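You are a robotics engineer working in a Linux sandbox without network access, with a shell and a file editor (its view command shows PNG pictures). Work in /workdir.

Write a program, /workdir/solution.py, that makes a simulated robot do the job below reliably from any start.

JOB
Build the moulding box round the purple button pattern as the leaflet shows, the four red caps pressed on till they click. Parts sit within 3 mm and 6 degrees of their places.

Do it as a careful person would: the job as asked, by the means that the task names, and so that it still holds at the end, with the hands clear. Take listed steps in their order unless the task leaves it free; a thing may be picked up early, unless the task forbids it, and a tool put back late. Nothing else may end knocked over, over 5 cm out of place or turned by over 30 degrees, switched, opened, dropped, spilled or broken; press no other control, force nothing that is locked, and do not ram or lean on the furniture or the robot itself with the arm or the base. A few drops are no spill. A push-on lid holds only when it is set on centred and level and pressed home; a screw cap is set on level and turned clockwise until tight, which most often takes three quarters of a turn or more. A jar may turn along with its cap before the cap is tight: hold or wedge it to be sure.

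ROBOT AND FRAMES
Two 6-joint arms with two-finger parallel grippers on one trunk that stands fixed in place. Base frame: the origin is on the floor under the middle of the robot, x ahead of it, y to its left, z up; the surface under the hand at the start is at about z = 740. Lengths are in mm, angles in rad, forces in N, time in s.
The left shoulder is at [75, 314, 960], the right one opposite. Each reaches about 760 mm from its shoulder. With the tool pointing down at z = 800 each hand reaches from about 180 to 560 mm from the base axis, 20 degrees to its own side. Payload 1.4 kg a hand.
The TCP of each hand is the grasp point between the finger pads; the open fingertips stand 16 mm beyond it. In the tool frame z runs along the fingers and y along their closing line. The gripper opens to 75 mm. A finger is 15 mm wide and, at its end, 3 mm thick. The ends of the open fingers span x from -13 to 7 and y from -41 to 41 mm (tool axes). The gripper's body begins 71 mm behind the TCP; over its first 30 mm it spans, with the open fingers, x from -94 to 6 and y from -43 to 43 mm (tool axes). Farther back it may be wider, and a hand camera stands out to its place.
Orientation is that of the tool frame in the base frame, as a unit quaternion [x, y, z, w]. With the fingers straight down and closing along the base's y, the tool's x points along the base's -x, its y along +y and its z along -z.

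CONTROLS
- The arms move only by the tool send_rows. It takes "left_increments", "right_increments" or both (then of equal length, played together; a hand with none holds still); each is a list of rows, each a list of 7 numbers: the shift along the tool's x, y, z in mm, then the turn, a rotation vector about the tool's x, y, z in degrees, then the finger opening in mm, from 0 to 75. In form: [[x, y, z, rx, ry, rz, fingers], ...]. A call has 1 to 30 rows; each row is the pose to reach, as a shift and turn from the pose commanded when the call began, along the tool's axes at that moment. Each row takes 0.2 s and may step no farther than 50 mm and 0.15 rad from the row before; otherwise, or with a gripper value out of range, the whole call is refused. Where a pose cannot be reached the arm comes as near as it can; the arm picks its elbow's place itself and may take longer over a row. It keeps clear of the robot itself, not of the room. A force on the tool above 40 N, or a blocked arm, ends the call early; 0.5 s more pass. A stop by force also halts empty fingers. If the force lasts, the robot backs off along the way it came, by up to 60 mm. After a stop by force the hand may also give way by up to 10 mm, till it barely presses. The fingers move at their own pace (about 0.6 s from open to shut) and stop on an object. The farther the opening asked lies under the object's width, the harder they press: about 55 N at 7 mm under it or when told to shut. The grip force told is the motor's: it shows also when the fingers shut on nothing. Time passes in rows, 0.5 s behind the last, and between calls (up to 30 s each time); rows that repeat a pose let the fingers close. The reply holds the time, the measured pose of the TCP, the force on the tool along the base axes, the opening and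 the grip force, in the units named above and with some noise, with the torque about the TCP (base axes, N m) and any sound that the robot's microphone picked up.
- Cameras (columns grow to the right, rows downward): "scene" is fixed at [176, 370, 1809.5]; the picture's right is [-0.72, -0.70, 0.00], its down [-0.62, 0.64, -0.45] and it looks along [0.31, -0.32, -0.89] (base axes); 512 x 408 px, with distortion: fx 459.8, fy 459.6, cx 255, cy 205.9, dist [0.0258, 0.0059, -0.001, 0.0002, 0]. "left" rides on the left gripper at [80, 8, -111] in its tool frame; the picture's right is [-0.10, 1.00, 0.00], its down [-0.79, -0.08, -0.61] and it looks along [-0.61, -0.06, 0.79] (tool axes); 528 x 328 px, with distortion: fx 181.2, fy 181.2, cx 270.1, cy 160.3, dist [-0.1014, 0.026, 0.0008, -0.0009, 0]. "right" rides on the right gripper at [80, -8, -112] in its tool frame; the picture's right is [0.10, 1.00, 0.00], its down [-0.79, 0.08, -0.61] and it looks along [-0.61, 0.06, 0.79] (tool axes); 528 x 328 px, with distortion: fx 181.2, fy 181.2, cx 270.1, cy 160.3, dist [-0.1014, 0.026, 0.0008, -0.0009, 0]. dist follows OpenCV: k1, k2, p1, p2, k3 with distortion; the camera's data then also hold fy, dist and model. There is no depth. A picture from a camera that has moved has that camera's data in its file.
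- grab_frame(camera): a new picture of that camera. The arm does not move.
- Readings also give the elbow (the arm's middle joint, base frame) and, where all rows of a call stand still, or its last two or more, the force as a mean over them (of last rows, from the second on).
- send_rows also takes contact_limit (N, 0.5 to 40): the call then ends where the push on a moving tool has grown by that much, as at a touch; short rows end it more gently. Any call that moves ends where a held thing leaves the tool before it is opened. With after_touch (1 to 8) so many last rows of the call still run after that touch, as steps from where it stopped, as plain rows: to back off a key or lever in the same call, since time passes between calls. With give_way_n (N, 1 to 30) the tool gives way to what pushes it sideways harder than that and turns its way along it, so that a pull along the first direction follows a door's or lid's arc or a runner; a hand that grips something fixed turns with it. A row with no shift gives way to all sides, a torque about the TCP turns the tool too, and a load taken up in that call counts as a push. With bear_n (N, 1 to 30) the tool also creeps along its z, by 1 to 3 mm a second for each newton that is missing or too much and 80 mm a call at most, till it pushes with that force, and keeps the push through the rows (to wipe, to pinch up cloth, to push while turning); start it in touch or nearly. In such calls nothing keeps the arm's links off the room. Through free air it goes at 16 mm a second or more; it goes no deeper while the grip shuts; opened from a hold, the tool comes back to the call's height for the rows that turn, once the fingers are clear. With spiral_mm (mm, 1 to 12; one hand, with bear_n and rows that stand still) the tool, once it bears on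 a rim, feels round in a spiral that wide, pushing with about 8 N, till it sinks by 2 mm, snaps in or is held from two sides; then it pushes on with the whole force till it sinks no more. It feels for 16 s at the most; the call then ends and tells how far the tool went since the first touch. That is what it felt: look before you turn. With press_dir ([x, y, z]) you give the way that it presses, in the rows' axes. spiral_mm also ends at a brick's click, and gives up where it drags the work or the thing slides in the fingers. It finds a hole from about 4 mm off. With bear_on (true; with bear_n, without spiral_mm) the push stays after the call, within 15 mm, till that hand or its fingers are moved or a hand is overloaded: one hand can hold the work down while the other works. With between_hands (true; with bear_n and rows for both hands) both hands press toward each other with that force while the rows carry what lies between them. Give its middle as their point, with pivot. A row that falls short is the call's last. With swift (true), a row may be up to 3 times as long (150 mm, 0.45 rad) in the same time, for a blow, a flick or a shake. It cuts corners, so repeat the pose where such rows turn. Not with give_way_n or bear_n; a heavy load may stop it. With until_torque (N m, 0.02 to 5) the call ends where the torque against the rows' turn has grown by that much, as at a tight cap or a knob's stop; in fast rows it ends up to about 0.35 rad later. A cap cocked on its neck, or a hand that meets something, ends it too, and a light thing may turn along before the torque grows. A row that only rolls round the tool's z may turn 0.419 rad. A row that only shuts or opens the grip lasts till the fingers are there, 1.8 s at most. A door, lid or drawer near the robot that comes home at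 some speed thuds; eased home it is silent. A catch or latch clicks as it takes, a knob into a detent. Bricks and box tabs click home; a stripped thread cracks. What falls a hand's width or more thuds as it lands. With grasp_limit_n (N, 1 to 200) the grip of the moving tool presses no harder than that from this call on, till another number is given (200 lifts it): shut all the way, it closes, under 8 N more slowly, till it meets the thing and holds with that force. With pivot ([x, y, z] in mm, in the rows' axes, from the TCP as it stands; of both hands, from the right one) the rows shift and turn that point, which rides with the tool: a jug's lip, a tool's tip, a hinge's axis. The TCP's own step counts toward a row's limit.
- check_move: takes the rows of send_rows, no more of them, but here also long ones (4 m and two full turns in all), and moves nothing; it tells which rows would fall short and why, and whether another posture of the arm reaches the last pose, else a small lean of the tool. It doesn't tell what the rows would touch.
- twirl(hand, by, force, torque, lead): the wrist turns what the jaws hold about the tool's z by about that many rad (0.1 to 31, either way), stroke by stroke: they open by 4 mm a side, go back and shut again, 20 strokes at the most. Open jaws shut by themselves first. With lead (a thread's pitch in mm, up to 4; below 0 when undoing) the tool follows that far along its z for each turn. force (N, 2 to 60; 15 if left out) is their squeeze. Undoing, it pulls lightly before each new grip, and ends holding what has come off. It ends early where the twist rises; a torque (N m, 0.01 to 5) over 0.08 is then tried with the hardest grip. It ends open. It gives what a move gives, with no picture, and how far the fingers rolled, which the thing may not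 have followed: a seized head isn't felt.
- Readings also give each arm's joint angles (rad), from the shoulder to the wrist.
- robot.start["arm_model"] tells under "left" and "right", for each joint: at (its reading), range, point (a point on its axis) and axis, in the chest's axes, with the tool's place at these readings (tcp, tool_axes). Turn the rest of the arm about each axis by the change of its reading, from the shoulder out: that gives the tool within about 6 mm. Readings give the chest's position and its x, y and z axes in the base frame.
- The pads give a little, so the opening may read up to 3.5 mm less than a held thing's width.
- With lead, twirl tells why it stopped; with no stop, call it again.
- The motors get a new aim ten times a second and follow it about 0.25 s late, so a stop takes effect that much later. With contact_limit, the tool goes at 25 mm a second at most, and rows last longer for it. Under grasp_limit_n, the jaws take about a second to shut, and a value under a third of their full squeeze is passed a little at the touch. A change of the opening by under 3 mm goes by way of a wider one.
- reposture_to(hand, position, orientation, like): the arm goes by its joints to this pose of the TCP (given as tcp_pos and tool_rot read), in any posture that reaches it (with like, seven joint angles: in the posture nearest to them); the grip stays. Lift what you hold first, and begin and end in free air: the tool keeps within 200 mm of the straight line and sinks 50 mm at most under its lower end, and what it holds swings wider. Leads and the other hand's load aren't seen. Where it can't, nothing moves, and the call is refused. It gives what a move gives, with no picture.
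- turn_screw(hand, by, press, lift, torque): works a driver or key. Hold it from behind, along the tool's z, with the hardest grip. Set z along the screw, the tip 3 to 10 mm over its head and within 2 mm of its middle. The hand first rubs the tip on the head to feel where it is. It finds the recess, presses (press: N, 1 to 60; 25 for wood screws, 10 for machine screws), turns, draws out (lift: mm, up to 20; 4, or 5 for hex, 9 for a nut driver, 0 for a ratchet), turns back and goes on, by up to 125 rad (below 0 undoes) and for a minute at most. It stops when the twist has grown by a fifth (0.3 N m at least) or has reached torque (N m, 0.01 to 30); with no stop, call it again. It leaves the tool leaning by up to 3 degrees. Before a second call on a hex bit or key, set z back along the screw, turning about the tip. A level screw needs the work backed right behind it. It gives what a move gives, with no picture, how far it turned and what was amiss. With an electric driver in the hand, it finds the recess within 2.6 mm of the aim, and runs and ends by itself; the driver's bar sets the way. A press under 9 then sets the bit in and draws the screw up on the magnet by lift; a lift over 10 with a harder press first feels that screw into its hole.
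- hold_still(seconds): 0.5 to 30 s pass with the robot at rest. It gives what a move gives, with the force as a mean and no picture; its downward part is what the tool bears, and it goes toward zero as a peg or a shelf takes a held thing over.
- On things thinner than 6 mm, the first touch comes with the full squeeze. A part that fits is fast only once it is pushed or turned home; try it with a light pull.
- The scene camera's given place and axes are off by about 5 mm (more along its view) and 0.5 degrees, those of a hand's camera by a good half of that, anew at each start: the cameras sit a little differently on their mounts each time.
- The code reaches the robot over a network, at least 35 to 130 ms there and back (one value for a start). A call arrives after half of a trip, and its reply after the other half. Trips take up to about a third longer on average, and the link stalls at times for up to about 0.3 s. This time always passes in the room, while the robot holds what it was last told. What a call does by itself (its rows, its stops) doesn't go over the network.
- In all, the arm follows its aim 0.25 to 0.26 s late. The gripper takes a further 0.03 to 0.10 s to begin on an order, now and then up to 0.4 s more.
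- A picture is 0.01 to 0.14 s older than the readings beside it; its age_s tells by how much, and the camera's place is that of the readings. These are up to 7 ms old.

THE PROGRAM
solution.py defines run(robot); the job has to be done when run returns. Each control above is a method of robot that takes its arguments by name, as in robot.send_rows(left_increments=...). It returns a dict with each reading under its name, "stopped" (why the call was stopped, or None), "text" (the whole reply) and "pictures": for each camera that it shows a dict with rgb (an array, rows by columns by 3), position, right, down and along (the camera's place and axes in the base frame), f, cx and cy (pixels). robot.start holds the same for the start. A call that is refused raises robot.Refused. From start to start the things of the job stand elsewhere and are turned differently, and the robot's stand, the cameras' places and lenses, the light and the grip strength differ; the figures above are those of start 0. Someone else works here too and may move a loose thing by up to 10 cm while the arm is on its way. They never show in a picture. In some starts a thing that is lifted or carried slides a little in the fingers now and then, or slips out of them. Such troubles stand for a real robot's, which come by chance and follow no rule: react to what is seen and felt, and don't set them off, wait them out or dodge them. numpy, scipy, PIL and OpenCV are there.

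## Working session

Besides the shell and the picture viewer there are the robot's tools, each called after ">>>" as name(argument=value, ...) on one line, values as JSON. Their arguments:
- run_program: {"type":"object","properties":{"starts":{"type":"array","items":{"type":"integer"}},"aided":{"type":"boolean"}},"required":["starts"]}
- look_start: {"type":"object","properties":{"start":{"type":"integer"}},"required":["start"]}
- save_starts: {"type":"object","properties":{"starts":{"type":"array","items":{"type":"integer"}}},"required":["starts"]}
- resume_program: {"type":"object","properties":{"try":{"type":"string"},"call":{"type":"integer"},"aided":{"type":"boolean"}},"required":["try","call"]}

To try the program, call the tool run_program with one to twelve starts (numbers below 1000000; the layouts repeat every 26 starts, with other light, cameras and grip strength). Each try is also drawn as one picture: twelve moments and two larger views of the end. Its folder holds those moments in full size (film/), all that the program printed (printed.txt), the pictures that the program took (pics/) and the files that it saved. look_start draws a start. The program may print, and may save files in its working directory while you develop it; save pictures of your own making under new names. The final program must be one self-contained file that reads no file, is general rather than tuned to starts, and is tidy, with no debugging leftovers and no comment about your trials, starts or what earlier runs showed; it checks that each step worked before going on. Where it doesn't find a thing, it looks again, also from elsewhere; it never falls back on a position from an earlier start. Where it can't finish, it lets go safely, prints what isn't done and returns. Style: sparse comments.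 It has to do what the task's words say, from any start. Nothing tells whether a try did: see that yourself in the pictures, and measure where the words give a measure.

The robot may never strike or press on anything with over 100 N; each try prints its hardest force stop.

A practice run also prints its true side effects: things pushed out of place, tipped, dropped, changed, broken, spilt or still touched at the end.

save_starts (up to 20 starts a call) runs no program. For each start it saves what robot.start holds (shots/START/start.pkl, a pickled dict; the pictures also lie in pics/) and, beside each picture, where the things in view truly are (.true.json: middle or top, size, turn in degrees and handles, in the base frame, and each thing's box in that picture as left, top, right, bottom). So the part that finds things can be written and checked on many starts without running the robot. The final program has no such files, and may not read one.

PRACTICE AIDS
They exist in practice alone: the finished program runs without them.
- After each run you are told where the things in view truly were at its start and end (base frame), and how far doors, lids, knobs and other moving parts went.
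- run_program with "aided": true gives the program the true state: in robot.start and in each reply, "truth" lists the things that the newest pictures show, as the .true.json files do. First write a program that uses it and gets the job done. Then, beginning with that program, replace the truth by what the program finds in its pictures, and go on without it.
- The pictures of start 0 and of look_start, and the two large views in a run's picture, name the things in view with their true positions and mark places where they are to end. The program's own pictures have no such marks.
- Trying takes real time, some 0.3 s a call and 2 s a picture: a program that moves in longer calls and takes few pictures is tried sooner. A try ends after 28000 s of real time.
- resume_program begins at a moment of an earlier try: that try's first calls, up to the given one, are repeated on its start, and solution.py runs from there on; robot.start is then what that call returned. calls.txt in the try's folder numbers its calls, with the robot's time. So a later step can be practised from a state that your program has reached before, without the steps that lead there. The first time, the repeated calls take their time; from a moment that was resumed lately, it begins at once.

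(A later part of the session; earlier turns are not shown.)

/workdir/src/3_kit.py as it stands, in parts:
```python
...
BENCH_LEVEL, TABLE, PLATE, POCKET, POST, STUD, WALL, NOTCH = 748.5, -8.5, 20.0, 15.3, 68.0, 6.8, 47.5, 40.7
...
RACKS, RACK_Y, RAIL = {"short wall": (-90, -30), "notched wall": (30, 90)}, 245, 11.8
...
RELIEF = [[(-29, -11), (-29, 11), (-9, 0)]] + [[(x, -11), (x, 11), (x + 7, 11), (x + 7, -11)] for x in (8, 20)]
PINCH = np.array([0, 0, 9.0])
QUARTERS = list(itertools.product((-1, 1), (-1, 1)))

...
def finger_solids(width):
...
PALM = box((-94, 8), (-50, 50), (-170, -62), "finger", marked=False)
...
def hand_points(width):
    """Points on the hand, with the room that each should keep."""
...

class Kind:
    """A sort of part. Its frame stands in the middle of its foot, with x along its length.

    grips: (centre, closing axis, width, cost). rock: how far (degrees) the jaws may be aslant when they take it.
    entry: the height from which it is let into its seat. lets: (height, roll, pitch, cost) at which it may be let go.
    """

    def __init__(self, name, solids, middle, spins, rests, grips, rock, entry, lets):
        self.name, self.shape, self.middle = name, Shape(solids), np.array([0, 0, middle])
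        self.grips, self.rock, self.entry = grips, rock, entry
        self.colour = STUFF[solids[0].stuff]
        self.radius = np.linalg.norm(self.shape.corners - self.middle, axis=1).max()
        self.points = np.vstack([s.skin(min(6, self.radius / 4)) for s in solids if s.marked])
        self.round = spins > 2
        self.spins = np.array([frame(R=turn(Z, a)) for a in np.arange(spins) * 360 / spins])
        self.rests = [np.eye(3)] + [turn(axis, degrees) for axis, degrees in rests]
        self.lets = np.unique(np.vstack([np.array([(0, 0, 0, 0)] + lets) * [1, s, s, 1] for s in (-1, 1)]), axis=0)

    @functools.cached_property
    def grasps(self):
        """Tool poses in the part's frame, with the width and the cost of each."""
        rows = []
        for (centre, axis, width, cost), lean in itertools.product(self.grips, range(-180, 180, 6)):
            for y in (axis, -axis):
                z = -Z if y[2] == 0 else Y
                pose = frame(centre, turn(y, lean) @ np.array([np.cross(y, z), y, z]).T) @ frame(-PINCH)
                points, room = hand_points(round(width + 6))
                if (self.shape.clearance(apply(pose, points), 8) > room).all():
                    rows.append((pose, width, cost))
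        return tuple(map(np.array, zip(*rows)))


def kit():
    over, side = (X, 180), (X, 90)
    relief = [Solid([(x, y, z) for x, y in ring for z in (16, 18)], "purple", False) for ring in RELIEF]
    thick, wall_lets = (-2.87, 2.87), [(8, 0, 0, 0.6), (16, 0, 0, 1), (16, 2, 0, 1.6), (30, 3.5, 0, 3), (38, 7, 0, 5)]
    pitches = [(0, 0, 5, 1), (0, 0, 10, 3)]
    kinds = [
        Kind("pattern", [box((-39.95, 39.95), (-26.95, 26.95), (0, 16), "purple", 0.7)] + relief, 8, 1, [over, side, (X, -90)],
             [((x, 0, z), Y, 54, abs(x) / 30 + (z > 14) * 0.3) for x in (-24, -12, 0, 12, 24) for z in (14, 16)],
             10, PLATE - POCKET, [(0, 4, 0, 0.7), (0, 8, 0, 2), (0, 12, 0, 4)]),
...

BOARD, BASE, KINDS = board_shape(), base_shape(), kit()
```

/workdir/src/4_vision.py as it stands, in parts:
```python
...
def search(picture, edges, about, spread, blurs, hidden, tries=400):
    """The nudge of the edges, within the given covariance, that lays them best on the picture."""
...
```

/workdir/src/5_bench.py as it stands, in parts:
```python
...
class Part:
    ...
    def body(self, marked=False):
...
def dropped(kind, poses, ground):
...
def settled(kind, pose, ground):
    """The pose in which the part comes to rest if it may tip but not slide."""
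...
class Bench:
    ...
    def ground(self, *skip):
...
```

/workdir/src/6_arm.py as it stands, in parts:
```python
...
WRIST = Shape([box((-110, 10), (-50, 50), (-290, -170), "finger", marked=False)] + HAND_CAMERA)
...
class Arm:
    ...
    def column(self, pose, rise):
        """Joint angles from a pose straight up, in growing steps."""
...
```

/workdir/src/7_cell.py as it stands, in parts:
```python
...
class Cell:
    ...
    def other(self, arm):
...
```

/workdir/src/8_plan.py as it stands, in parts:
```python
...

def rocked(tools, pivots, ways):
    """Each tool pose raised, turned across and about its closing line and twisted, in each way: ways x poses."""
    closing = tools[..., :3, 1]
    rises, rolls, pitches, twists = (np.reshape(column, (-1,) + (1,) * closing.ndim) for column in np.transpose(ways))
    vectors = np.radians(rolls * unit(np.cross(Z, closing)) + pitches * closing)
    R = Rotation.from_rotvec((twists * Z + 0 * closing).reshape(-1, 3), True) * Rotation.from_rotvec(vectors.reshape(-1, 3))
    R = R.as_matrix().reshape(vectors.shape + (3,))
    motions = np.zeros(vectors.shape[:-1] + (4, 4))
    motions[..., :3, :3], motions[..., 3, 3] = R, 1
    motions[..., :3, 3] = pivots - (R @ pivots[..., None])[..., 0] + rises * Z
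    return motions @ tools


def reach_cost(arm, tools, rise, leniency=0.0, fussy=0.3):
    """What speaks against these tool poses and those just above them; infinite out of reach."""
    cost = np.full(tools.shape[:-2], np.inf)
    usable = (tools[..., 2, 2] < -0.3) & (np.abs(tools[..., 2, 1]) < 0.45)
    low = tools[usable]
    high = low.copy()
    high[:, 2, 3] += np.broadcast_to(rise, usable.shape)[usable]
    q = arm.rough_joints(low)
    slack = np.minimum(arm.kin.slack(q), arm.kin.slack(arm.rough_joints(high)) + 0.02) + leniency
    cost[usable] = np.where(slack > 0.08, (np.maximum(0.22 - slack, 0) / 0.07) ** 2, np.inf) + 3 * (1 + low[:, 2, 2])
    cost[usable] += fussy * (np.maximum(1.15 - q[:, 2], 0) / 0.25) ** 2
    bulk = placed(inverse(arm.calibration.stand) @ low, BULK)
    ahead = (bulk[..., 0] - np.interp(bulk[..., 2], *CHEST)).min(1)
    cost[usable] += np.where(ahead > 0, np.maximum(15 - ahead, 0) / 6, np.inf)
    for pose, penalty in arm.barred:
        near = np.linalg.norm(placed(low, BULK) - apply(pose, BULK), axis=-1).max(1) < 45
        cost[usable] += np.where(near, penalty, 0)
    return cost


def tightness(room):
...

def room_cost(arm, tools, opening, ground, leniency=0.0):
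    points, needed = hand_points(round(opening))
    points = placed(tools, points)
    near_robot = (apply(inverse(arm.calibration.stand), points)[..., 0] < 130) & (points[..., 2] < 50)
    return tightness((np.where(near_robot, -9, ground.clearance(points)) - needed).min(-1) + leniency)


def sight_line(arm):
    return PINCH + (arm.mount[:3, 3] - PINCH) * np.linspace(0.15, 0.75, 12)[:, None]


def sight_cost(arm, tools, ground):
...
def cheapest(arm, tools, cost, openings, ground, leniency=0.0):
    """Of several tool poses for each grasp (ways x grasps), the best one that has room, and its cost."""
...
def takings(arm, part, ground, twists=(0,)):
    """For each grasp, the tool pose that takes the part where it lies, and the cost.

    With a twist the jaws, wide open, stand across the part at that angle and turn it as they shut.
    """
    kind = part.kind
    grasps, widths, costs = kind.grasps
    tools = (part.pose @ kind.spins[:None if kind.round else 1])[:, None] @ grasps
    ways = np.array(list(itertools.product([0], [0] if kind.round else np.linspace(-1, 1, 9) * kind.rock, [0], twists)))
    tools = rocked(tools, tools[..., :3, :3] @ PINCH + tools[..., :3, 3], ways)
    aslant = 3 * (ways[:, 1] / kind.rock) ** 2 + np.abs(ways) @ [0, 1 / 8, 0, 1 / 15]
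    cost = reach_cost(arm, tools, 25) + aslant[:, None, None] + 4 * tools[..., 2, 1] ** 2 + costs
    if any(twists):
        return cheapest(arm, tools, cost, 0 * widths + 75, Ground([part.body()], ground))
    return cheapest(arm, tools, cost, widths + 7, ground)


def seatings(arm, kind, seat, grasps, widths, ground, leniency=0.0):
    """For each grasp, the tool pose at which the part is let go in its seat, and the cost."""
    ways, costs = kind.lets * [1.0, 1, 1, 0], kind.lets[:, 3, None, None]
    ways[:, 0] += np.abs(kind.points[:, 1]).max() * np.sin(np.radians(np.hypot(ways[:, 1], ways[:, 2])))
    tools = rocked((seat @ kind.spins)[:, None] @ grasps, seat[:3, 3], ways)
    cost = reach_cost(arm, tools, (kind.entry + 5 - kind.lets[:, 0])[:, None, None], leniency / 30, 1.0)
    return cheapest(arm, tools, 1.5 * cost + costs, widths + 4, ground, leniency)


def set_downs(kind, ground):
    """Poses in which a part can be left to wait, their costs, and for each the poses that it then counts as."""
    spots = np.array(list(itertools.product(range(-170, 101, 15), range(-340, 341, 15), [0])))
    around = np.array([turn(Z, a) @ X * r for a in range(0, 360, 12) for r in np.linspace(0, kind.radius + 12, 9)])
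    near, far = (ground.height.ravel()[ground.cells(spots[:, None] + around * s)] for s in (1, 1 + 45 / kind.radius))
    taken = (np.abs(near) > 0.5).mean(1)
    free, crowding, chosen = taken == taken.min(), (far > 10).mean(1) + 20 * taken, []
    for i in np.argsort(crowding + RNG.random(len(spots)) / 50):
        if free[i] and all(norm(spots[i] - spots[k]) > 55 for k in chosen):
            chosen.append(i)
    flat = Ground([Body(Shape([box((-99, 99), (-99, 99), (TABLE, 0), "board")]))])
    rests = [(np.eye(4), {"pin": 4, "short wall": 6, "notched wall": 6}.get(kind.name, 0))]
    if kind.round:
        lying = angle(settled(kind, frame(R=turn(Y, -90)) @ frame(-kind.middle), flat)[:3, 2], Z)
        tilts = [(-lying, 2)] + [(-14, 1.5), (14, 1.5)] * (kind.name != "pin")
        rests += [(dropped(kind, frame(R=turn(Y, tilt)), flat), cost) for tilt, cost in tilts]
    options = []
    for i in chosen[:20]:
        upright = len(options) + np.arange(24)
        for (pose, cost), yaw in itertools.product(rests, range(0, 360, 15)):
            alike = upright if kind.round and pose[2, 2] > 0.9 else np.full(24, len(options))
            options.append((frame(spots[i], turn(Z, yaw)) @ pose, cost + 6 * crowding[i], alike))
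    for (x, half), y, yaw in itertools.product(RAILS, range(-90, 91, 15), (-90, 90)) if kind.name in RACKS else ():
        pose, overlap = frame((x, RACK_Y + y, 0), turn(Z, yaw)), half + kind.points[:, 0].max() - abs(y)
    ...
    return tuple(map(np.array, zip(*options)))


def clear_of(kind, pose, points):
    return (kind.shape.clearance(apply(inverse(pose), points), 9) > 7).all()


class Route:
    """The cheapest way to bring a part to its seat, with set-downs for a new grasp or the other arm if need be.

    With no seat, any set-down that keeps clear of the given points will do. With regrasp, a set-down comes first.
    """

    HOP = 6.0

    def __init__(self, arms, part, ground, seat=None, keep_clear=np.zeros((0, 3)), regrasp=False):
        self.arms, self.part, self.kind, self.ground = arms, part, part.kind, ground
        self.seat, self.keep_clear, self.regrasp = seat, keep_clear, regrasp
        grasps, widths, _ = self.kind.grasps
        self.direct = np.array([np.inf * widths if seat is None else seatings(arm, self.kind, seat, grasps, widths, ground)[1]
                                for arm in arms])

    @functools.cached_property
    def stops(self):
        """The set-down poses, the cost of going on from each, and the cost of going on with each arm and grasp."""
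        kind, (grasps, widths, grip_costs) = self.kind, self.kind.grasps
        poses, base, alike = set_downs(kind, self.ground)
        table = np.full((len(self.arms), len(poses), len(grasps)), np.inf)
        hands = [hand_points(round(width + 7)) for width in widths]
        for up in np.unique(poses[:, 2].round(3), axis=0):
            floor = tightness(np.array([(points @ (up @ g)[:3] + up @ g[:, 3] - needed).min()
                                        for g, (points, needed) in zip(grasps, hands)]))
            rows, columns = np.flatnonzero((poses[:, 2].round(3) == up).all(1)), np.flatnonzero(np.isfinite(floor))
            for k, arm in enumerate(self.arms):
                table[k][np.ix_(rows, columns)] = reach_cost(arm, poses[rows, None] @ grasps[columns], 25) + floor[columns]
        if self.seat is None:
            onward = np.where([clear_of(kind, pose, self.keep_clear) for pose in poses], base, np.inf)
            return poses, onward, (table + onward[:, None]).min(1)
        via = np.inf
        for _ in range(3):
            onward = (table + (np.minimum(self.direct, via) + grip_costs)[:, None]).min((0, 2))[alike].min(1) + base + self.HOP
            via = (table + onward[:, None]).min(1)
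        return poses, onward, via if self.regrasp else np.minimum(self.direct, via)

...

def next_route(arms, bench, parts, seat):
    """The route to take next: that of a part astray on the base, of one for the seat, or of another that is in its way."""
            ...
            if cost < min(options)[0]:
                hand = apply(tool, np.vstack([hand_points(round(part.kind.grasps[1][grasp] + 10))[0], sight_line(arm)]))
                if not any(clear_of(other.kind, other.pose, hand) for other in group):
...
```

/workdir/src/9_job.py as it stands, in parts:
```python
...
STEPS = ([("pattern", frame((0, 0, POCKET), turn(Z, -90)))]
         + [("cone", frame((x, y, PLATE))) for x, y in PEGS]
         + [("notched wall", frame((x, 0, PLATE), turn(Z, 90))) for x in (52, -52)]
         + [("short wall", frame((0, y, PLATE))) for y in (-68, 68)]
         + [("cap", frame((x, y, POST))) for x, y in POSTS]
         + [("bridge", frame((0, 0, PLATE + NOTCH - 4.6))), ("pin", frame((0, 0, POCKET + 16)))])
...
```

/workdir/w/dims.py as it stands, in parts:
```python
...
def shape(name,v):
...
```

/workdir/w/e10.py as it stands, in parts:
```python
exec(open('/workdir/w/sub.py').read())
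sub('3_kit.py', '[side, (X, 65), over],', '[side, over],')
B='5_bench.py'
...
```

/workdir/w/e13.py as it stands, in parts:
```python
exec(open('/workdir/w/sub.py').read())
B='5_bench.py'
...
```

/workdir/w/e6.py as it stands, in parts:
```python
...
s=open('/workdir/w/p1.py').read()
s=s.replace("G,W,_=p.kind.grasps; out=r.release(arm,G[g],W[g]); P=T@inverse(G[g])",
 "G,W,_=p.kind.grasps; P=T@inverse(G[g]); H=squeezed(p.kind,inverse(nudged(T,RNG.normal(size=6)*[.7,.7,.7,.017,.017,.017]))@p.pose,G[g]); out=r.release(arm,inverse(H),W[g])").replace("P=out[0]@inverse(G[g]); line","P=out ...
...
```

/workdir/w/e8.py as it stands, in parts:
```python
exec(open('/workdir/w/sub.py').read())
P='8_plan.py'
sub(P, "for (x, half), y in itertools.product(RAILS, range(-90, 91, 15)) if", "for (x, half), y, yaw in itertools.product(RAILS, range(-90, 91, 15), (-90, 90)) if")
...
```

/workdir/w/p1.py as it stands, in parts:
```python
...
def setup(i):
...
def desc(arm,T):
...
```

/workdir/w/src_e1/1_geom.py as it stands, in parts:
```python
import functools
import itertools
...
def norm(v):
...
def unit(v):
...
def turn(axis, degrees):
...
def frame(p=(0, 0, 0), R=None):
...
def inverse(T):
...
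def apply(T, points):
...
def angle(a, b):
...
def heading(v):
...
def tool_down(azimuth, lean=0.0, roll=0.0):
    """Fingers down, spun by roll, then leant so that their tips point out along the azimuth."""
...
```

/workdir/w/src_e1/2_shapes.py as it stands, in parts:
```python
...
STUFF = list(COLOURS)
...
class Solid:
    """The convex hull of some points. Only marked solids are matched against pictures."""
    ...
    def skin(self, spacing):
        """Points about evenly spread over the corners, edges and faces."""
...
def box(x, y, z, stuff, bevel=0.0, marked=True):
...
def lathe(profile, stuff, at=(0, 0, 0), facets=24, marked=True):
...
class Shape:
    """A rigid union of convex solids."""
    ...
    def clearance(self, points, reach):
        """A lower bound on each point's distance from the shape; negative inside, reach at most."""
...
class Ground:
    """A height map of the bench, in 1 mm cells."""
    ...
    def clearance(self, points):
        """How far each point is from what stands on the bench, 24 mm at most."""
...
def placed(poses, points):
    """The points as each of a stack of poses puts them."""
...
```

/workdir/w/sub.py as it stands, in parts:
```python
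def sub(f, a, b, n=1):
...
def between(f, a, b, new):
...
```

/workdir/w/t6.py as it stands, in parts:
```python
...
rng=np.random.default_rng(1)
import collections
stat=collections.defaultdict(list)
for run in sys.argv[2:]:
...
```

```bash
cd /workdir; cat > w/f4.py <<'E'
import re,sys,numpy as np
np.set_printoptions(precision=1,suppress=True,linewidth=220)
for name in sys.argv[1:]:
    cur=None; out=[]
    for line in open(f'runs/{name}/trace.txt'):
        m=re.match(r'\[(\d+) \d+s\] FETCH (.*?) (left|right)',line)
        if m: cur=[m[1],m[2],[]]; out.append(cur)
        m=re.search(r'gauge (\S+) (\S+) (\d+) \[(.*)\]',line)
        if m and cur: cur[2].append([float(m[1]),float(m[2])]+[float(v) for v in m[4].split()])
    for c,k,g in out:
        if len(g)<3: continue
        g=np.array(g); d=np.linalg.norm(g[:,2:5]-g[0,2:5],axis=1)
        if d[1:3].max()>1.5 or g[1:3,1].min()<0.72: print(name,c,k,'shift',d[1:5],'z',g[:5,4],'support',(100*g[:5,1]).round())
E
python3 w/f4.py $(ls runs | grep ^021); awk -F'[][ ]' '$2>=203 && $2<=222' runs/021_start64/trace.txt | grep -v "settle\|kick" | cut -c1-170; python3 w/f1.py 021_start64 205 209;  python3 w/f1.py 021_start70 665 669; python3 w/f1.py 021_start70 265 271
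```

```text
021_start53 101 cone shift [0.1 0.1 0.1 0.1] z [0.3 0.4 0.4 0.4 0.3] support [85. 82. 44. 63. 74.]
021_start53 253 short wall shift [0.2 0.9 1.  1. ] z [0.5 0.4 0.7 0.7 0.7] support [89. 91. 63. 63. 71.]
021_start53 428 cap shift [0.3 0.2 0.2 0.2] z [0.2 0.4 0.4 0.4 0.4] support [74. 70. 67. 74. 74.]
021_start54 271 short wall shift [0.1 0.2 0.2 0.2] z [ 0.   0.1 -0.  -0.  -0. ] support [76. 71. 75. 79. 82.]
021_start54 417 cap shift [0.3 0.5 0.5 0.5] z [-0.3 -0.5 -0.   0.1  0.1] support [100.  99.  63.  61.  77.]
021_start56 68 cone shift [0.4 0.5 0.6 0.5] z [0.1 0.5 0.1 0.3 0.2] support [80. 85. 59. 75. 75.]
021_start56 146 cone shift [0.2 0.2 0.2 0.2] z [-0.   0.1  0.   0.  -0. ] support [47. 57. 67. 60. 60.]
021_start56 238 short wall shift [0.4 0.3 0.3 0.2] z [0.1 0.3 0.3 0.1 0. ] support [73. 84. 64. 89. 88.]
021_start56 273 short wall shift [0.1 0.2 0.3 0.2] z [-0.  0. -0.  0. -0.] support [93. 64. 77. 65. 55.]
021_start56 353 cap shift [0.2 0.2 0.3 0.4] z [0.2 0.4 0.4 0.4 0.4] support [85. 95. 60. 72. 72.]
021_start56 381 cap shift [0.1 0.3 0.4 0.4] z [0.  0.1 0.1 0.2 0.2] support [71. 24. 29. 59. 59.]
021_start56 420 cap shift [0.3 0.3 0.3 0.3] z [0.1 0.3 0.3 0.4 0.3] support [90. 85. 42. 47. 47.]
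021_start56 466 cap shift [0.3 0.6 0.4 0.4] z [0.  0.2 0.4 0.4 0.3] support [32. 51. 75. 65. 73.]
021_start61 237 short wall shift [0.1 0.2 0.2 0.2] z [-0.  -0.1 -0.1 -0.1 -0. ] support [98. 89. 71. 57. 64.]
021_start61 268 cap shift [0.1 0.5 0.5 0.5] z [-0.1 -0.   0.3  0.3  0.3] support [63. 88. 38. 57. 64.]
021_start61 301 cap shift [0.4 0.2 0.1 0.2] z [0.2 0.  0.  0.2 0.1] support [93. 92. 55. 76. 75.]
021_start61 399 bridge shift [2.6 2.5 2.4 2.4] z [ 2.4 -0.1 -0.   0.   0.1] support [60. 89. 88. 95. 92.]
021_start64 60 cone shift [0.6 0.5 0.1 0.1] z [-0.3 -0.5 -0.  -0.3 -0.3] support [59. 47. 78. 65. 53.]
021_start64 216 notched wall shift [0.1 0.3 0.3 0.3] z [0.2 0.2 0.5 0.4 0.4] support [93. 68. 93. 92. 92.]
021_start64 293 short wall shift [0.4 0.2 0.2 0.2] z [-0.1 -0.2 -0.  -0.  -0. ] support [96. 64. 85. 82. 82.]
021_start64 359 cap shift [0.1 0.2 0.2 0.2] z [0.2 0.2 0.1 0.1 0.1] support [70. 77. 67. 59. 67.]
021_start64 476 cap shift [0.1 0.3 0.3 0.3] z [0.  0.1 0.2 0.1 0.2] support [65. 67. 94. 90. 98.]
021_start64 521 bridge shift [0.3 2.  2.1 2.2] z [-0.6 -0.7 -1.1 -1.3 -1.3] support [89. 93. 95. 96. 95.]
021_start70 103 cone shift [0.2 0.2 0.2 0.1] z [0.2 0.3 0.3 0.4 0.4] support [86. 74. 65. 71. 77.]
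021_start71 331 short wall shift [0.2 0.3 0.3 0.2] z [-0.2 -0.1  0.   0.1  0. ] support [86. 91. 49. 48. 55.]
021_start71 399 cap shift [0.2 0.3 0.2 0.2] z [0.3 0.5 0.6 0.5 0.5] support [89. 45. 74. 83. 74.]
021_start71 443 cap shift [0.2 0.2 0.2 0.2] z [0.4 0.6 0.6 0.6 0.6] support [86. 26. 36. 38. 37.]
021_start71 481 cap shift [0.2 0.2 0.2 0.2] z [0.1 0.3 0.3 0.3 0.3] support [92. 89. 71. 66. 68.]
021_start71 633 pin shift [1.  0.8 0.8 0.8] z [-0.8 -0.4 -0.6 -0.4 -0.3] support [61. 68. 72. 74. 78.]
021_start74 101 cone shift [0.1 0.2 0.2 0.4] z [-0.  -0.   0.1  0.1 -0.3] support [66. 58. 47. 44. 44.]
021_start75 357 short wall shift [0.2 0.4 0.4 0.3] z [0.1 0.1 0.2 0.1 0.1] support [98. 72. 68. 80. 60.]
021_start75 434 cap shift [0.3 0.2 0.1 0.1] z [0. 0. 0. 0. 0.] support [83. 57. 77. 83. 75.]
021_start75 466 cap shift [0.3 0.5 0.5 0.5] z [0.  0.1 0.1 0.1 0.1] support [90. 88. 57. 65. 63.]
021_start85 97 cone shift [0.1 0.3 0.3 0.3] z [-0.   0.1  0.1  0.2  0.2] support [60. 62. 61. 54. 51.]
021_start85 617 pin shift [0.5 0.3 0.5 0.5] z [-0.5 -0.8 -0.5 -0.4 -0.4] support [85. 94. 71. 77. 73.]
[203 358s] look left q 0.92 992 [-0.18  0.5   0.14  0.05  0.01  0.11] sd [0.08 0.14 0.1  0.03 0.04 0.03]
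[203 358s] locate notched wall 2 0.99 [-0.1  -0.14  0.08  0.    0.06  0.01] [ 89.89 244.85  23.15] 0.15
[206 362s] shut 0.95 45.40 46.50
[207 362s] look left q 0.92 988 [ 0.01 -0.1   0.13  0.01 -0.01  0.02] sd [0.09 0.17 0.12 0.04 0.06 0.03]
[207 362s] gauge 0.98 0.97 231 [-0.1  -0.1   0.27  0.9   0.02  0.16]
[208 365s] TEXT stopped in row 6 (left hand): the held thing left the tool; the commanded pose is now the measured one
[209 366s] DROPPED notched wall [ 92.33 203.96  82.71]
[212 372s] look left q 0.85 902 [ 0.41 -0.26 -0.16  0.12  0.08 -0.05] sd [0.1  0.18 0.14 0.03 0.05 0.03]
[212 372s] found notched wall [ 88.56 243.82  22.61] 7.00
[212 372s]   identify notched wall 3 0.88 [1.] [ 90.08 243.3   22.74] 0.46
[212 372s]   identify notched wall 3 -0.12 [0.5] [102.86 247.55  13.41] 101.40
[212 372s] STUDY notched wall [ 90.08 243.3   22.74]
[214 376s] look left q 0.93 737 [ 0.04 -0.03  0.   -0.07  0.02  0.05] sd [0.13 0.21 0.16 0.04 0.05 0.04]
[216 380s] look left q 0.93 1084 [ 0.32 -0.11  0.53  0.05  0.07 -0.14] sd [0.1  0.12 0.13 0.03 0.04 0.02]
[216 380s]   identify notched wall 3 0.81 [0.96 1.  ] [ 89.93 243.39  22.55] 0.56
[216 380s]   identify notched wall 3 -0.12 [0.25 0.45] [104.41 243.13  12.9 ] 103.52
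[216 380s]   identify notched wall 3 0.79 [0.96 1.  ] [ 89.93 243.39  22.55] 0.56
[216 380s] FETCH notched wall left 4.46 [ 89.93 243.39  22.55] lean 30.53 opening 64.50 rise 20
[218 388s] look left q 0.92 815 [-0.57 -0.27 -0.57  0.1   0.12 -0.02] sd [0.11 0.18 0.13 0.04 0.05 0.03]
[218 388s] locate notched wall 2 0.99 [-0.15 -0.09  0.41 -0.15  0.73  0.13] [ 90.08 243.36  22.96] 0.21
205 send_rows left {} pos [653.2, 284.7, 809.6] F [-2.8, -0.8, -0.7] T [-0.01, -0.07, -0.01] w 45.4 q [0.019, 1.129, 0.0, 0.815, 0.661, 1.562, 0.04] None
206 send_rows left {} pos [653.2, 284.7, 809.6] F [-2.9, -0.6, -0.3] T [-0.03, -0.04, -0.02] w 45.4 q [0.019, 1.129, 0.0, 0.815, 0.661, 1.562, 0.04] None
207 grab_frame
208 send_rows left {} pos [654.3, 285.1, 841.3] F [-7.5, 0.7, -1.5] T [-0.03, -0.04, 0.02] w 0.1 q [0.019, 1.11, 0.0, 0.73, 0.761, 1.56, 0.04] stopped in row 6 (left hand): the held thing left the tool; the commanded pose is now the measured one
209 reposture_to left {'hand': 'left', 'position': [655.7217134828925, 285.674524625211, 845.9274829008654]} pos [654.3, 285.2, 841.4] F [-4.8, 0.4, -2.5] T [0.04, -0.08, 0.03] w 0.1 q [0.019, 1.11, 0.0, 0.73, 0.761, 1.56, 0.04] None
665 send_rows left {} pos [644.0, 245.1, 795.8] F [-5.4, 0.0, 0.4] T [0.0, -0.16, 0.01] w 45.6 q [0.122, 0.866, 0.0, 1.703, -0.456, 1.679, 0.033] None
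666 send_rows left {} pos [644.1, 245.1, 795.8] F [-5.7, 1.2, -0.2] T [0.02, -0.13, 0.0] w 45.6 q [0.122, 0.866, 0.0, 1.703, -0.456, 1.679, 0.033] None
667 grab_frame
668 send_rows left {} pos [648.9, 244.4, 828.4] F [-0.9, -0.1, -0.9] T [0.02, -0.05, -0.01] w 0.3 q [0.122, 0.799, 0.0, 1.681, -0.379, 1.679, 0.031] stopped in row 6 (left hand): the held thing left the tool; the commanded pose is now the measured one
669 reposture_to left {'hand': 'left', 'position': [653.2718447969305, 244.37697997665364, 834.2535000385575]} pos [649.2, 244.7, 828.4] F [-4.5, 0.2, -1.1] T [-0.01, -0.1, 0.03] w 0.3 q [0.12, 0.801, 0.0, 1.679, -0.377, 1.677, 0.031] None
265 send_rows right {} pos [635.1, 66.0, 819.2] F [-4.7, -3.9, 1.1] T [0.02, -0.08, 0.01] w 45.7 q [0.675, 1.239, 0.0, 0.855, 0.051, 2.126, 0.384] None
266 send_rows right {} pos [635.1, 66.0, 819.3] F [-2.7, -3.3, 0.6] T [0.02, -0.06, -0.01] w 45.7 q [0.675, 1.239, 0.0, 0.853, 0.051, 2.126, 0.384] None
267 grab_frame
268 send_rows right {} pos [634.0, 64.7, 844.7] F [3.3, 3.4, -5.5] T [0.03, -0.07, 0.01] w 45.7 q [0.674, 1.194, 0.0, 0.838, 0.122, 2.126, 0.382] None
269 grab_frame
270 send_rows right {} pos [653.2, 18.9, 938.2] F [-11.6, -8.6, 0.8] T [0.02, -0.03, 0.08] w 0.2 q [0.59, 1.011, 0.0, 0.838, 0.26, 2.053, 0.332] stopped in row 14 (right hand): the held thing left the tool; the commanded pose is now the measured one
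271 reposture_to right {'hand': 'right', 'position': [653.7835547391304, 19.73994385371096, 943.8656594978082]} pos [650.8, 24.5, 940.5] F [6.3, 6.3, 1.4] T [-0.07, 0.07, 0.02] w 0.2 q [0.599, 1.012, 0.0, 0.829, 0.265, 2.053, 0.332] None
```

```bash
cd /workdir; cp -r src w/src_021; cat w/sub.py; cat > w/e14.py <<'E'
exec(open('/workdir/w/sub.py').read())
K='3_kit.py'
sub(K,'''PINCH = np.array([0, 0, 9.0])
''','''PINCH, TIP_CORNERS = np.array([0, 0, 9.0]), np.array([(5.7, 0, 15.3), (-6, 0, 15.3)])
''')
between(K,'class Kind:','BOARD, BASE, KINDS =','''class Kind:
    """A sort of part. Its frame stands in the middle of its foot, with x along its length.

    grips: (centre, closing axis, width, degrees that the jaws may be aslant, cost). A centre off the middle plane is
    for a wall that lies on that face, and tells where the fingertips' lowest corner goes.
    entry: the height from which it is let into its seat. lets: (height, roll, pitch, cost) at which it may be let go.
    """

    def __init__(self, name, solids, middle, spins, rests, grips, entry, lets):
        self.name, self.shape, self.middle = name, Shape(solids), np.array([0, 0, middle])
        self.grips, self.entry = grips, entry
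        self.colour = STUFF[solids[0].stuff]
        self.radius = np.linalg.norm(self.shape.corners - self.middle, axis=1).max()
        self.points = np.vstack([s.skin(min(6, self.radius / 4)) for s in solids if s.marked])
        self.round = spins > 2
        self.spins = np.array([frame(R=turn(Z, a)) for a in np.arange(spins) * 360 / spins])
        self.rests = [np.eye(3)] + [turn(axis, degrees) for axis, degrees in rests]
        self.lets = np.unique(np.vstack([np.array([(0, 0, 0, 0)] + lets) * [1, s, s, 1] for s in (-1, 1)]), axis=0)

    @functools.cached_property
    def grasps(self):
        """Tool poses in the part's frame, with the width, the cost and the slant allowed for each."""
        rows = []
        for (centre, axis, width, slant, cost), lean, sign in itertools.product(self.grips, range(-180, 180, 6), (1, -1)):
            y, z, face = sign * axis, Y if axis[2] else -Z, np.sign(centre[1]) * Y
            R = turn(y, lean) @ np.array([np.cross(y, z), y, z]).T
            if face.any() and face @ R[:, 2] < 0.55:
                continue
            pose = frame(centre, R) @ frame(-TIP_CORNERS[np.argmax(TIP_CORNERS @ (face @ R))] if face.any() else -PINCH)
            points, room = hand_points(round(width + 6))
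            if (self.shape.clearance(apply(pose, points), 8) > room).all():
                rows.append((pose, width, cost, slant))
        return tuple(map(np.array, zip(*rows)))


def kit():
    over, sides = (X, 180), [(X, 90), (X, -90)]
    relief = [Solid([(x, y, z) for x, y in ring for z in (16, 18)], "purple", False) for ring in RELIEF]
    thick, faces, ears = (-2.87, 2.87), (-1.3, 1.3), (-39.25, 39.25)
    wall_lets, pitches = [(8, 0, 0, 0.6), (16, 0, 0, 1), (16, 2, 0, 1.6), (24, 2, 0, 3)], [(0, 0, 5, 1), (0, 0, 10, 3)]
    kinds = [
        Kind("pattern", [box((-39.95, 39.95), (-26.95, 26.95), (0, 16), "purple", 0.7)] + relief, 8, 1, [over] + sides,
             [((x, 0, z), Y, 54, 10, abs(x) / 30 + (z > 14) * 0.3) for x in (-24, -12, 0, 12, 24) for z in (14, 16)],
             PLATE - POCKET, [(0, 4, 0, 0.7), (0, 8, 0, 2), (0, 12, 0, 4)]),
        Kind("cone", [lathe([(7.87, 0), (7.87, 12.6), (5.25, 19.25), (4.4, 19.9)], "green")], 10, 36, [sides[0], over],
             [((x, 0, z), Y, 16, 12, cost)
              for x, z, cost in ((0, 8, 0.5), (0, 11, 0), (0, 13, 0.3), (0, 15, 1), (0, 17, 2), (3.5, 9, 2))],
             STUD, pitches + [(2.5, 0, 0, 1), (2.5, 0, 5, 2)]),
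        Kind("notched wall", [box((-62.5, 62.5), thick, (0, NOTCH), "blue", 0.6)]
             + [box((s * 15.9, s * 62.5), thick, (0, WALL), "blue", 0.6) for s in (-1, 1)], 23, 2, sides + [over],
             [((x, 0, z), Y, 6, 18, abs(x) / 40 + (z > 30) * 0.2) for x in (-24, -12, 0, 12, 24) for z in (29, 36)]
             + [((x, 0, z), X, 46.5, 3, 1.5 + z - 50) for x in ears for z in (50, 51.5)]
             + [((x, y, z), X, 46.5, 2, z - 40) for x in ears for y in faces for z in (45, 47)]
             + [((x, y, WALL / 2), Z, WALL, 2, 2) for x in (-30, 30) for y in faces],
             POST - PLATE, wall_lets),
        Kind("short wall", [box((-46.4, 46.4), thick, (0, WALL), "blue", 0.7)], 23.7, 2, [sides[0], (Y, 90)],
             [((x, 0, z), Y, 6, 18, abs(x) / 40 + (z - 36) / 20) for x in range(-30, 31, 10) for z in (36, 43)]
             + [((x, y, WALL / 2), Z, WALL, 2, 2) for x in (-30, -10, 10, 30) for y in faces],
             POST - PLATE, wall_lets),
        Kind("cap", [lathe([(13.8, 0), (13.8, 12.9), (12.8, 13.9)], "red")], 7, 36, [over, sides[0]],
             [((0, 0, z), Y, 28, 12, cost) for z, cost in ((3, 1), (7, 0.6), (11, 0), (12.5, 0.4))], STUD, pitches),
        Kind("bridge", [box((-66.2, 66.2), (-15, 15), (4, 20.4), "grey")]
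             + [box((s * 57.1, s * 66.2), (-15, 15), (0, 20.4), "grey") for s in (-1, 1)]
             + [lathe([(6.8, 3.9), (6.8, 20.5)], "hole", facets=16)], 12, 2, sides + [over],
             [((x, 0, z), Y, 30, 24, abs(x) / 30 + (z - 14) / 10) for x in (-30, -15, 0, 15, 30) for z in (14, 18)],
             WALL - NOTCH, [(0, 5, 0, 1), (0, 10, 0, 3)]),
        Kind("pin", [lathe([(3.95, 0), (5.75, 3), (5.75, 51)], "yellow", facets=16),
                     lathe([(5.75, 50.5), (12.7, 58.2), (12.7, 70.8), (12, 71.5)], "yellow")], 52, 36, [sides[0], over],
             [((0, 0, z), Y, 26, 12, cost) for z, cost in ((66, 0), (68, 0.3))], 45, [(10, 0, 0, 0.5), (20, 0, 0, 1)]),
    ]
    return {kind.name: kind for kind in kinds}


''')
E
cat w/sub.py >/dev/null; python3 w/e14.py && tail -5 src/3_kit.py
```

```text
def sub(f, a, b, n=1):
    f='/workdir/src/'+f if '/' not in f else f
    s=open(f).read(); assert s.count(a)>=1, (f,a); open(f,'w').write(s.replace(a,b,n))
def between(f, a, b, new):
    f='/workdir/src/'+f if '/' not in f else f
    s=open(f).read(); i=s.index(a); j=s.index(b,i) if b else len(s); open(f,'w').write(s[:i]+new+s[j:])
    ]
    return {kind.name: kind for kind in kinds}


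BOARD, BASE, KINDS = board_shape(), base_shape(), kit()
```

```bash
cd /workdir; cat > w/e15.py <<'E'
exec(open('/workdir/w/sub.py').read())
sub('3_kit.py','[((x, 0, z), X, 46.5, 3, 1.5 + z - 50) for x in ears for z in (50, 51.5)]','[((x, 0, z), X, 46.5, 3, 1.2 + (z - 50) / 2) for x in ears for z in (48.7, 50, 50.7)]')
sub('3_kit.py','''        return tuple(map(np.array, zip(*rows)))''','''        return Grasps(*map(np.array, zip(*rows)))''')
sub('3_kit.py','''        """Tool poses in the part's frame, with the width, the cost and the slant allowed for each."""''','''        """The tool poses, in the part's frame, that the grips allow."""''')
sub('3_kit.py','class Kind:','''Grasps = collections.namedtuple("Grasps", "poses widths costs slants")


class Kind:''')
sub('1_geom.py','import functools','import collections\nimport functools')
P='8_plan.py'
sub(P,'''def rocked(tools, pivots, ways):
    """Each tool pose raised, turned across and about its closing line and twisted, in each way: ways x poses."""''','''def rocked(tools, pivots, ways, slants=1.0):
    """Each tool pose raised, turned across and about its closing line and twisted, in each way: ways x poses."""''')
sub(P,'np.radians(rolls * unit(','np.radians(rolls * slants * unit(')
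sub(P,'def reach_cost(arm, tools, rise, leniency=0.0, fussy=0.3):','def reach_cost(arm, tools, rise, leniency=0.0, fussy=0.3, slope=0.45):')
sub(P,'(np.abs(tools[..., 2, 1]) < 0.45)','(np.abs(tools[..., 2, 1]) < slope)')
between(P,'def room_cost','def sight_line','''def room_cost(arm, tools, opening, ground, leniency=0.0):
    hand, needed = hand_points(round(opening))
    rooms = []
    for some in np.array_split(tools, 1 + len(tools) // 100):
        points = placed(some, hand)
        near_robot = (apply(inverse(arm.calibration.stand), points)[..., 0] < 130) & (points[..., 2] < 50)
        rooms.append((np.where(near_robot, -9, ground.clearance(points)) - needed).min(-1))
    return tightness(np.concatenate(rooms) + leniency)


''')
between(P,'    kind = part.kind\n    grasps, widths, costs','def seatings','''    kind = part.kind
    grasps, widths, costs, slants = kind.grasps
    tools = (part.pose @ kind.spins[:None if kind.round else 1])[:, None] @ grasps
    ways = np.array(list(itertools.product([0], [0] if kind.round else np.linspace(-1, 1, 9), [0], twists)))
    tools = rocked(tools, tools[..., :3, :3] @ PINCH + tools[..., :3, 3], ways, slants[:, None])
    shares, twisted = np.abs(ways.T[[1, 3], :, None, None])
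    aslant = (shares * slants) ** 2 * 3 / np.maximum(slants, 8) ** 2 + shares * slants / 8 + twisted / 15
    cost = reach_cost(arm, tools, 25) + aslant + 4 * tools[..., 2, 1] ** 2 + costs
    if any(twists):
        cost[..., np.abs(grasps[:, 0, 1]) > 0.5] = np.inf
        return cheapest(arm, tools, cost, 0 * widths + 75, Ground([part.body()], ground))
    return cheapest(arm, tools, cost, widths + 7, ground)


''')
sub(P,'''        rests += [(dropped(kind, frame(R=turn(Y, tilt)), flat), cost) for tilt, cost in tilts]
''','''        rests += [(dropped(kind, frame(R=turn(Y, tilt)), flat), cost) for tilt, cost in tilts]
    elif kind.name in RACKS:
        rests += [(dropped(kind, frame(R=turn(X, tilt)) @ frame(-kind.middle), flat), 9) for tilt in (-90, 90)]
''')
between(P,'def clear_of','def next_route','''def clear_of(kind, pose, points):
    return (kind.shape.clearance(apply(inverse(pose), points), 9) > 7).all()


def meetings(arm):
    """Tool poses, high over the near side of the bench, in which an arm can hold a part out to the other."""
    inward = -1 if arm.side == "left" else 1
    choices = itertools.product((390, 450), range(0, 121, 20), range(15, 61, 15), range(-180, 180, 15))
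    return arm.calibration.stand @ np.array([frame((x, 0, 950), tool_down(inward * azimuth, lean, roll))
                                             for x, azimuth, lean, roll in choices])


def hands_apart(tools, openings, other_opening):
    """The room between a hand at the origin and others, while each comes in or draws back along its fingers."""
    shape = Shape(finger_solids(other_opening) + [PALM] + WRIST.solids)
    rooms = []
    for tool, opening in zip(tools, openings):
        points = apply(tool, hand_points(round(opening))[0][::3])
        rooms.append(shape.clearance(np.vstack([points, points - 30 * tool[:3, 2], points + 30 * Z]), 20).min())
    return np.array(rooms)


class Route:
    """The cheapest way to bring a part to its seat, with set-downs for a new grasp or the other arm if need be.

    With no seat, any set-down that keeps clear of the given points will do. With regrasp, a set-down comes first.
    A wall that has fallen flat can't be stood up by one hand, so it is passed to the other in the air.
    """

    HOP, DEAR = 6.0, 20.0

    def __init__(self, arms, part, ground, seat=None, keep_clear=np.zeros((0, 3)), regrasp=False):
        self.arms, self.part, self.kind, self.ground = arms, part, part.kind, ground
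        self.seat, self.keep_clear, self.regrasp = seat, keep_clear, regrasp
        grasps, widths = self.kind.grasps[:2]
        self.direct = np.array([np.inf * widths if seat is None else seatings(arm, self.kind, seat, grasps, widths, ground)[1]
                                for arm in arms])

    @functools.cached_property
    def stops(self):
        """The set-down poses, the cost of going on from each, and the cost of going on with each arm and grasp."""
        kind, (grasps, widths, grip_costs, _) = self.kind, self.kind.grasps
        poses, base, alike = set_downs(kind, self.ground)
        table = np.full((len(self.arms), len(poses), len(grasps)), np.inf, np.float32)
        hands = [hand_points(round(width + 7)) for width in widths]
        for up in np.unique(poses[:, 2].round(3), axis=0):
            floor = tightness(np.array([(points @ (up @ g)[:3] + up @ g[:, 3] - needed).min()
                                        for g, (points, needed) in zip(grasps, hands)]))
            rows, columns = np.flatnonzero((poses[:, 2].round(3) == up).all(1)), np.flatnonzero(np.isfinite(floor))
            for (k, arm), some in itertools.product(enumerate(self.arms), np.array_split(rows, 8)):
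                table[k][np.ix_(some, columns)] = reach_cost(arm, poses[some, None] @ grasps[columns], 25) + floor[columns]
        if self.seat is None:
            onward = np.where([clear_of(kind, pose, self.keep_clear) for pose in poses], base, np.inf)
            return poses, onward, (table + onward[:, None]).min(1)
        via = np.inf
        for _ in range(3):
            onward = (table + (np.minimum(self.direct, via) + grip_costs)[:, None]).min((0, 2))[alike].min(1) + base + self.HOP
            via = (table + onward[:, None]).min(1)
        return poses, onward, via if self.regrasp else np.minimum(self.direct, via)

    def first_grasp(self, ground=None):
        """(cost, arm, tool pose, index of the grasp) with which to begin."""
        fallen = self.kind.name in RACKS and self.part.pose[2, 2] < 0.7
        tools, costs = map(np.array, zip(*[takings(arm, self.part, ground or self.ground) for arm in self.arms]))
        if self.kind.name == "bridge" and (costs + self.direct).min() > 5 or fallen and costs.min() > 9:
            for k, arm in enumerate(self.arms):
                others, twisted = takings(arm, self.part, ground or self.ground, (-40, -20, 20, 40))
                tools[k][twisted < costs[k]], costs[k] = others[twisted < costs[k]], np.minimum(costs[k], twisted)
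        total = costs + self.direct
        if self.regrasp or total.min() > costs.min() + self.HOP + 2:
            total = costs + self.stops[2]
        for k, grasp in np.transpose(np.unravel_index(np.argsort(costs, None)[:6 * fallen], costs.shape)):
            if costs[k, grasp] + self.DEAR < total.min():
                passed = self.handover(self.arms[k], *(column[grasp] for column in self.kind.grasps[:2]))[0]
                total[k, grasp] = min(total[k, grasp], costs[k, grasp] + passed)
        k, grasp = np.unravel_index(total.argmin(), total.shape)
        return total[k, grasp], self.arms[k], tools[k, grasp], grasp

    def release(self, arm, grasp, width):
        """(cost, tool pose, whether that is the seat) for the part as it is held."""
        best = (np.inf, self.part.pose @ grasp, False)
        if self.seat is not None and not self.regrasp:
            tools, costs = seatings(arm, self.kind, self.seat, grasp[None], np.array([width]), self.ground, 1.0)
            best = (costs[0], tools[0], True) if np.isfinite(costs[0]) else best
        if best[0] > self.HOP + 4:
            poses, onward, _ = self.stops
            spins = heading(grasp[:3, 1]) + np.array([-90, 90]) if self.kind.round else [0]
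            tools = np.concatenate([poses @ frame(R=turn(Z, -spin)) @ grasp for spin in spins])
            cost = reach_cost(arm, tools, 25, 0.03) + np.tile(onward, len(spins))
            some = np.argsort(cost)[:300]
            cost = cost[some] + room_cost(arm, tools[some], width + 7, self.ground, 1.0)
            if cost.min() < best[0] - 2:
                best = (cost.min(), tools[some[cost.argmin()]], False)
        return best

    def handover(self, giver, grasp, width):
        """(cost, the giver's tool pose, index of the other arm's grasp) for passing on the part as it is held."""
        k, (grasps, widths, grip_costs, _) = int(giver is self.arms[0]), self.kind.grasps
        others, onward = inverse(grasp) @ grasps, self.stops[2][k] + 2 * grip_costs
        usable = np.flatnonzero(np.isfinite(onward) & (others[:, 2, 2] < 0.55))
        room = hands_apart(others[usable], widths[usable] + 20, width + 12)
        usable, room = usable[room > 5], room[room > 5]
        tools = meetings(giver)
        cost = reach_cost(giver, tools, 0, slope=1)
        tools, cost = tools[cost < 5], cost[cost < 5]
        if not len(usable) or not len(tools):
            return np.inf, None, None
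        takers = tools[:, None] @ others[usable]
        facing = np.sign(apply(self.arms[k].calibration.stand, self.arms[k].kin.base)[1] - tools[0, 1, 3])
        cost = cost[:, None] + reach_cost(self.arms[k], takers, 0, slope=1) + onward[usable] + (20 - room) / 5
        cost[(takers[..., 1, 2] * facing > -0.15) | (tools[:, None, 1, 2] * facing < 0.15)] = np.inf
        i, j = np.unravel_index(cost.argmin(), cost.shape)
        return cost[i, j] + 2 * self.HOP, tools[i], usable[j]


''')
sub(P,'part.kind.grasps[1][grasp]','part.kind.grasps.widths[grasp]')
E
python3 w/e15.py; cat > w/p4.py <<'E'
exec(open('/workdir/w/p1.py').read().split("if __name__")[0])
for k in KINDS.values():
    t=time.process_time(); g=k.grasps; print(k.name,len(g.poses),[(w,int((g.widths==w).sum())) for w in np.unique(g.widths)],round(time.process_time()-t,1))
rng=np.random.default_rng(int(sys.argv[1]))
for trial in range(int(sys.argv[2])):
    i=int(rng.integers(26)); b,bench,arms=setup(i); k=int(rng.choice([3,3,4,5,6])); name,seat=STEPS[k]
    for nm,st in STEPS[:k]:
        p=[p for p in bench.parts if p.kind.name==nm and p.seat is None][0]; p.pose=p.seat=st
    p=rng.choice([p for p in bench.parts if p.kind.name==name and p.seat is None])
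    at=p.middle+np.r_[rng.choice([-1,1])*rng.uniform(15,45),rng.uniform(-120,30),0]
    p.pose=settled(p.kind,frame(at,turn(Z,90+rng.normal()*15)@turn(X,rng.choice([-90,90])))@frame(-p.kind.middle),bench.ground(p))
    t=time.process_time(); line=f'lay {i} {b[:2]} {name} at {p.middle} tilt {angle(p.pose[:3,2],Z):.0f} top {heading(p.pose[:3,2]):.0f}: '
    r=next_route(arms,bench,[p],seat)
    if r is None: print(line,'NO ROUTE',[takings(a,p,bench.ground(p))[1].min() for a in arms]); continue
    cost,arm,T,g=r.first_grasp(); G,W=r.kind.grasps[:2]; P=T@inverse(G[g])
    line+=f'[{cost:.1f}] {r.part is p} w{W[g]:.1f} {desc(arm,T)} tw {angle(P[:3,0],r.part.pose[:3,0]):.0f} -> '
    c,tool,final=r.release(arm,G[g],W[g]); c2,tool2,j=r.handover(arm,G[g],W[g]); P=tool@inverse(G[g])
    line+=f'release {c:.1f} {final} {P[:3,3]} tilt {angle(P[:3,2],Z):.0f}; pass {c2:.1f}'
    if j is not None:
        o=arms[arm is arms[0]]; line+=f' {desc(arm,tool2)} w{W[j]} {desc(o,tool2@inverse(G[g])@G[j])}'; c,tool,final=r.release(o,G[j],W[j]); line+=f' -> {c:.1f} {final} {(tool@inverse(G[j]))[:3,3]}'
    print(line,round(time.process_time()-t),flush=True)
E
timeout 550 python3 w/p4.py 1 24
```

```text
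pattern 1200 [(np.int64(54), 1200)] 0.6
cone 720 [(np.int64(16), 720)] 0.3
notched wall 1494 [(np.float64(6.0), 970), (np.float64(46.5), 372), (np.float64(47.5), 152)] 1.7
short wall 1800 [(np.float64(6.0), 1496), (np.float64(47.5), 304)] 1.0
cap 480 [(np.int64(28), 480)] 0.2
bridge 994 [(np.int64(30), 994)] 0.7
pin 234 [(np.int64(26), 234)] 0.1
lay 12 [565.  80.] notched wall at [109.32 267.3   11.85] tilt 106 top 14:  NO ROUTE [np.float64(inf), np.float64(inf)]
lay 22 [565. 130.] notched wall at [ 62.72 207.44  14.08] tilt 90 top 4: [30.1] True w46.5 l lean 30 bend 0.62 j4 0.08 j5 0.06 tw 2 -> release inf False [ 39.79 205.67  14.08] tilt 90; pass 22.4 l lean 60 bend 1.99 j4 0.57 j5 -1.45 w6.0 r lean 65 bend 1.07 j4 -1.13 j5 1.75 -> 5.4 True [-52.   -0.   44.1] 9
lay 22 [565. 130.] short wall at [ -5.11 243.26  11.11] tilt 91 top 173: [21.9] True w47.5 l lean 16 bend 0.86 j4 0.28 j5 -1.74 tw 0 -> release inf False [ 18.39 240.22  11.57] tilt 91; pass 19.1 l lean 30 bend 1.04 j4 -0.46 j5 -1.04 w6.0 r lean 64 bend 2.40 j4 0.34 j5 -1.85 -> 2.7 True [  0. -68.  36.] 4
lay 11 [465. -20.] short wall at [-57.09 155.52   2.88] tilt 90 top 176: [23.3] True w47.5 l lean 0 bend 1.51 j4 0.00 j5 -1.15 tw 0 -> release inf False [-33.45 153.92   2.88] tilt 90; pass 19.6 l lean 30 bend 0.98 j4 -0.46 j5 -0.79 w6.0 r lean 72 bend 2.42 j4 0.48 j5 -1.82 -> 1.5 True [-0. 68. 36.] 4Traceback (most recent call last):
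  File "/workdir/w/p4.py", line 8, in <module>
    p=[p for p in bench.parts if p.kind.name==nm and p.seat is None][0]; p.pose=p.seat=st
      ~~~~~~~~~~~~~~~~~~~~~~~~~~~~~~~~~~~~~~~~~~~~~~~~~~~~~~~~~~~~~~^^^
IndexError: list index out of range
```

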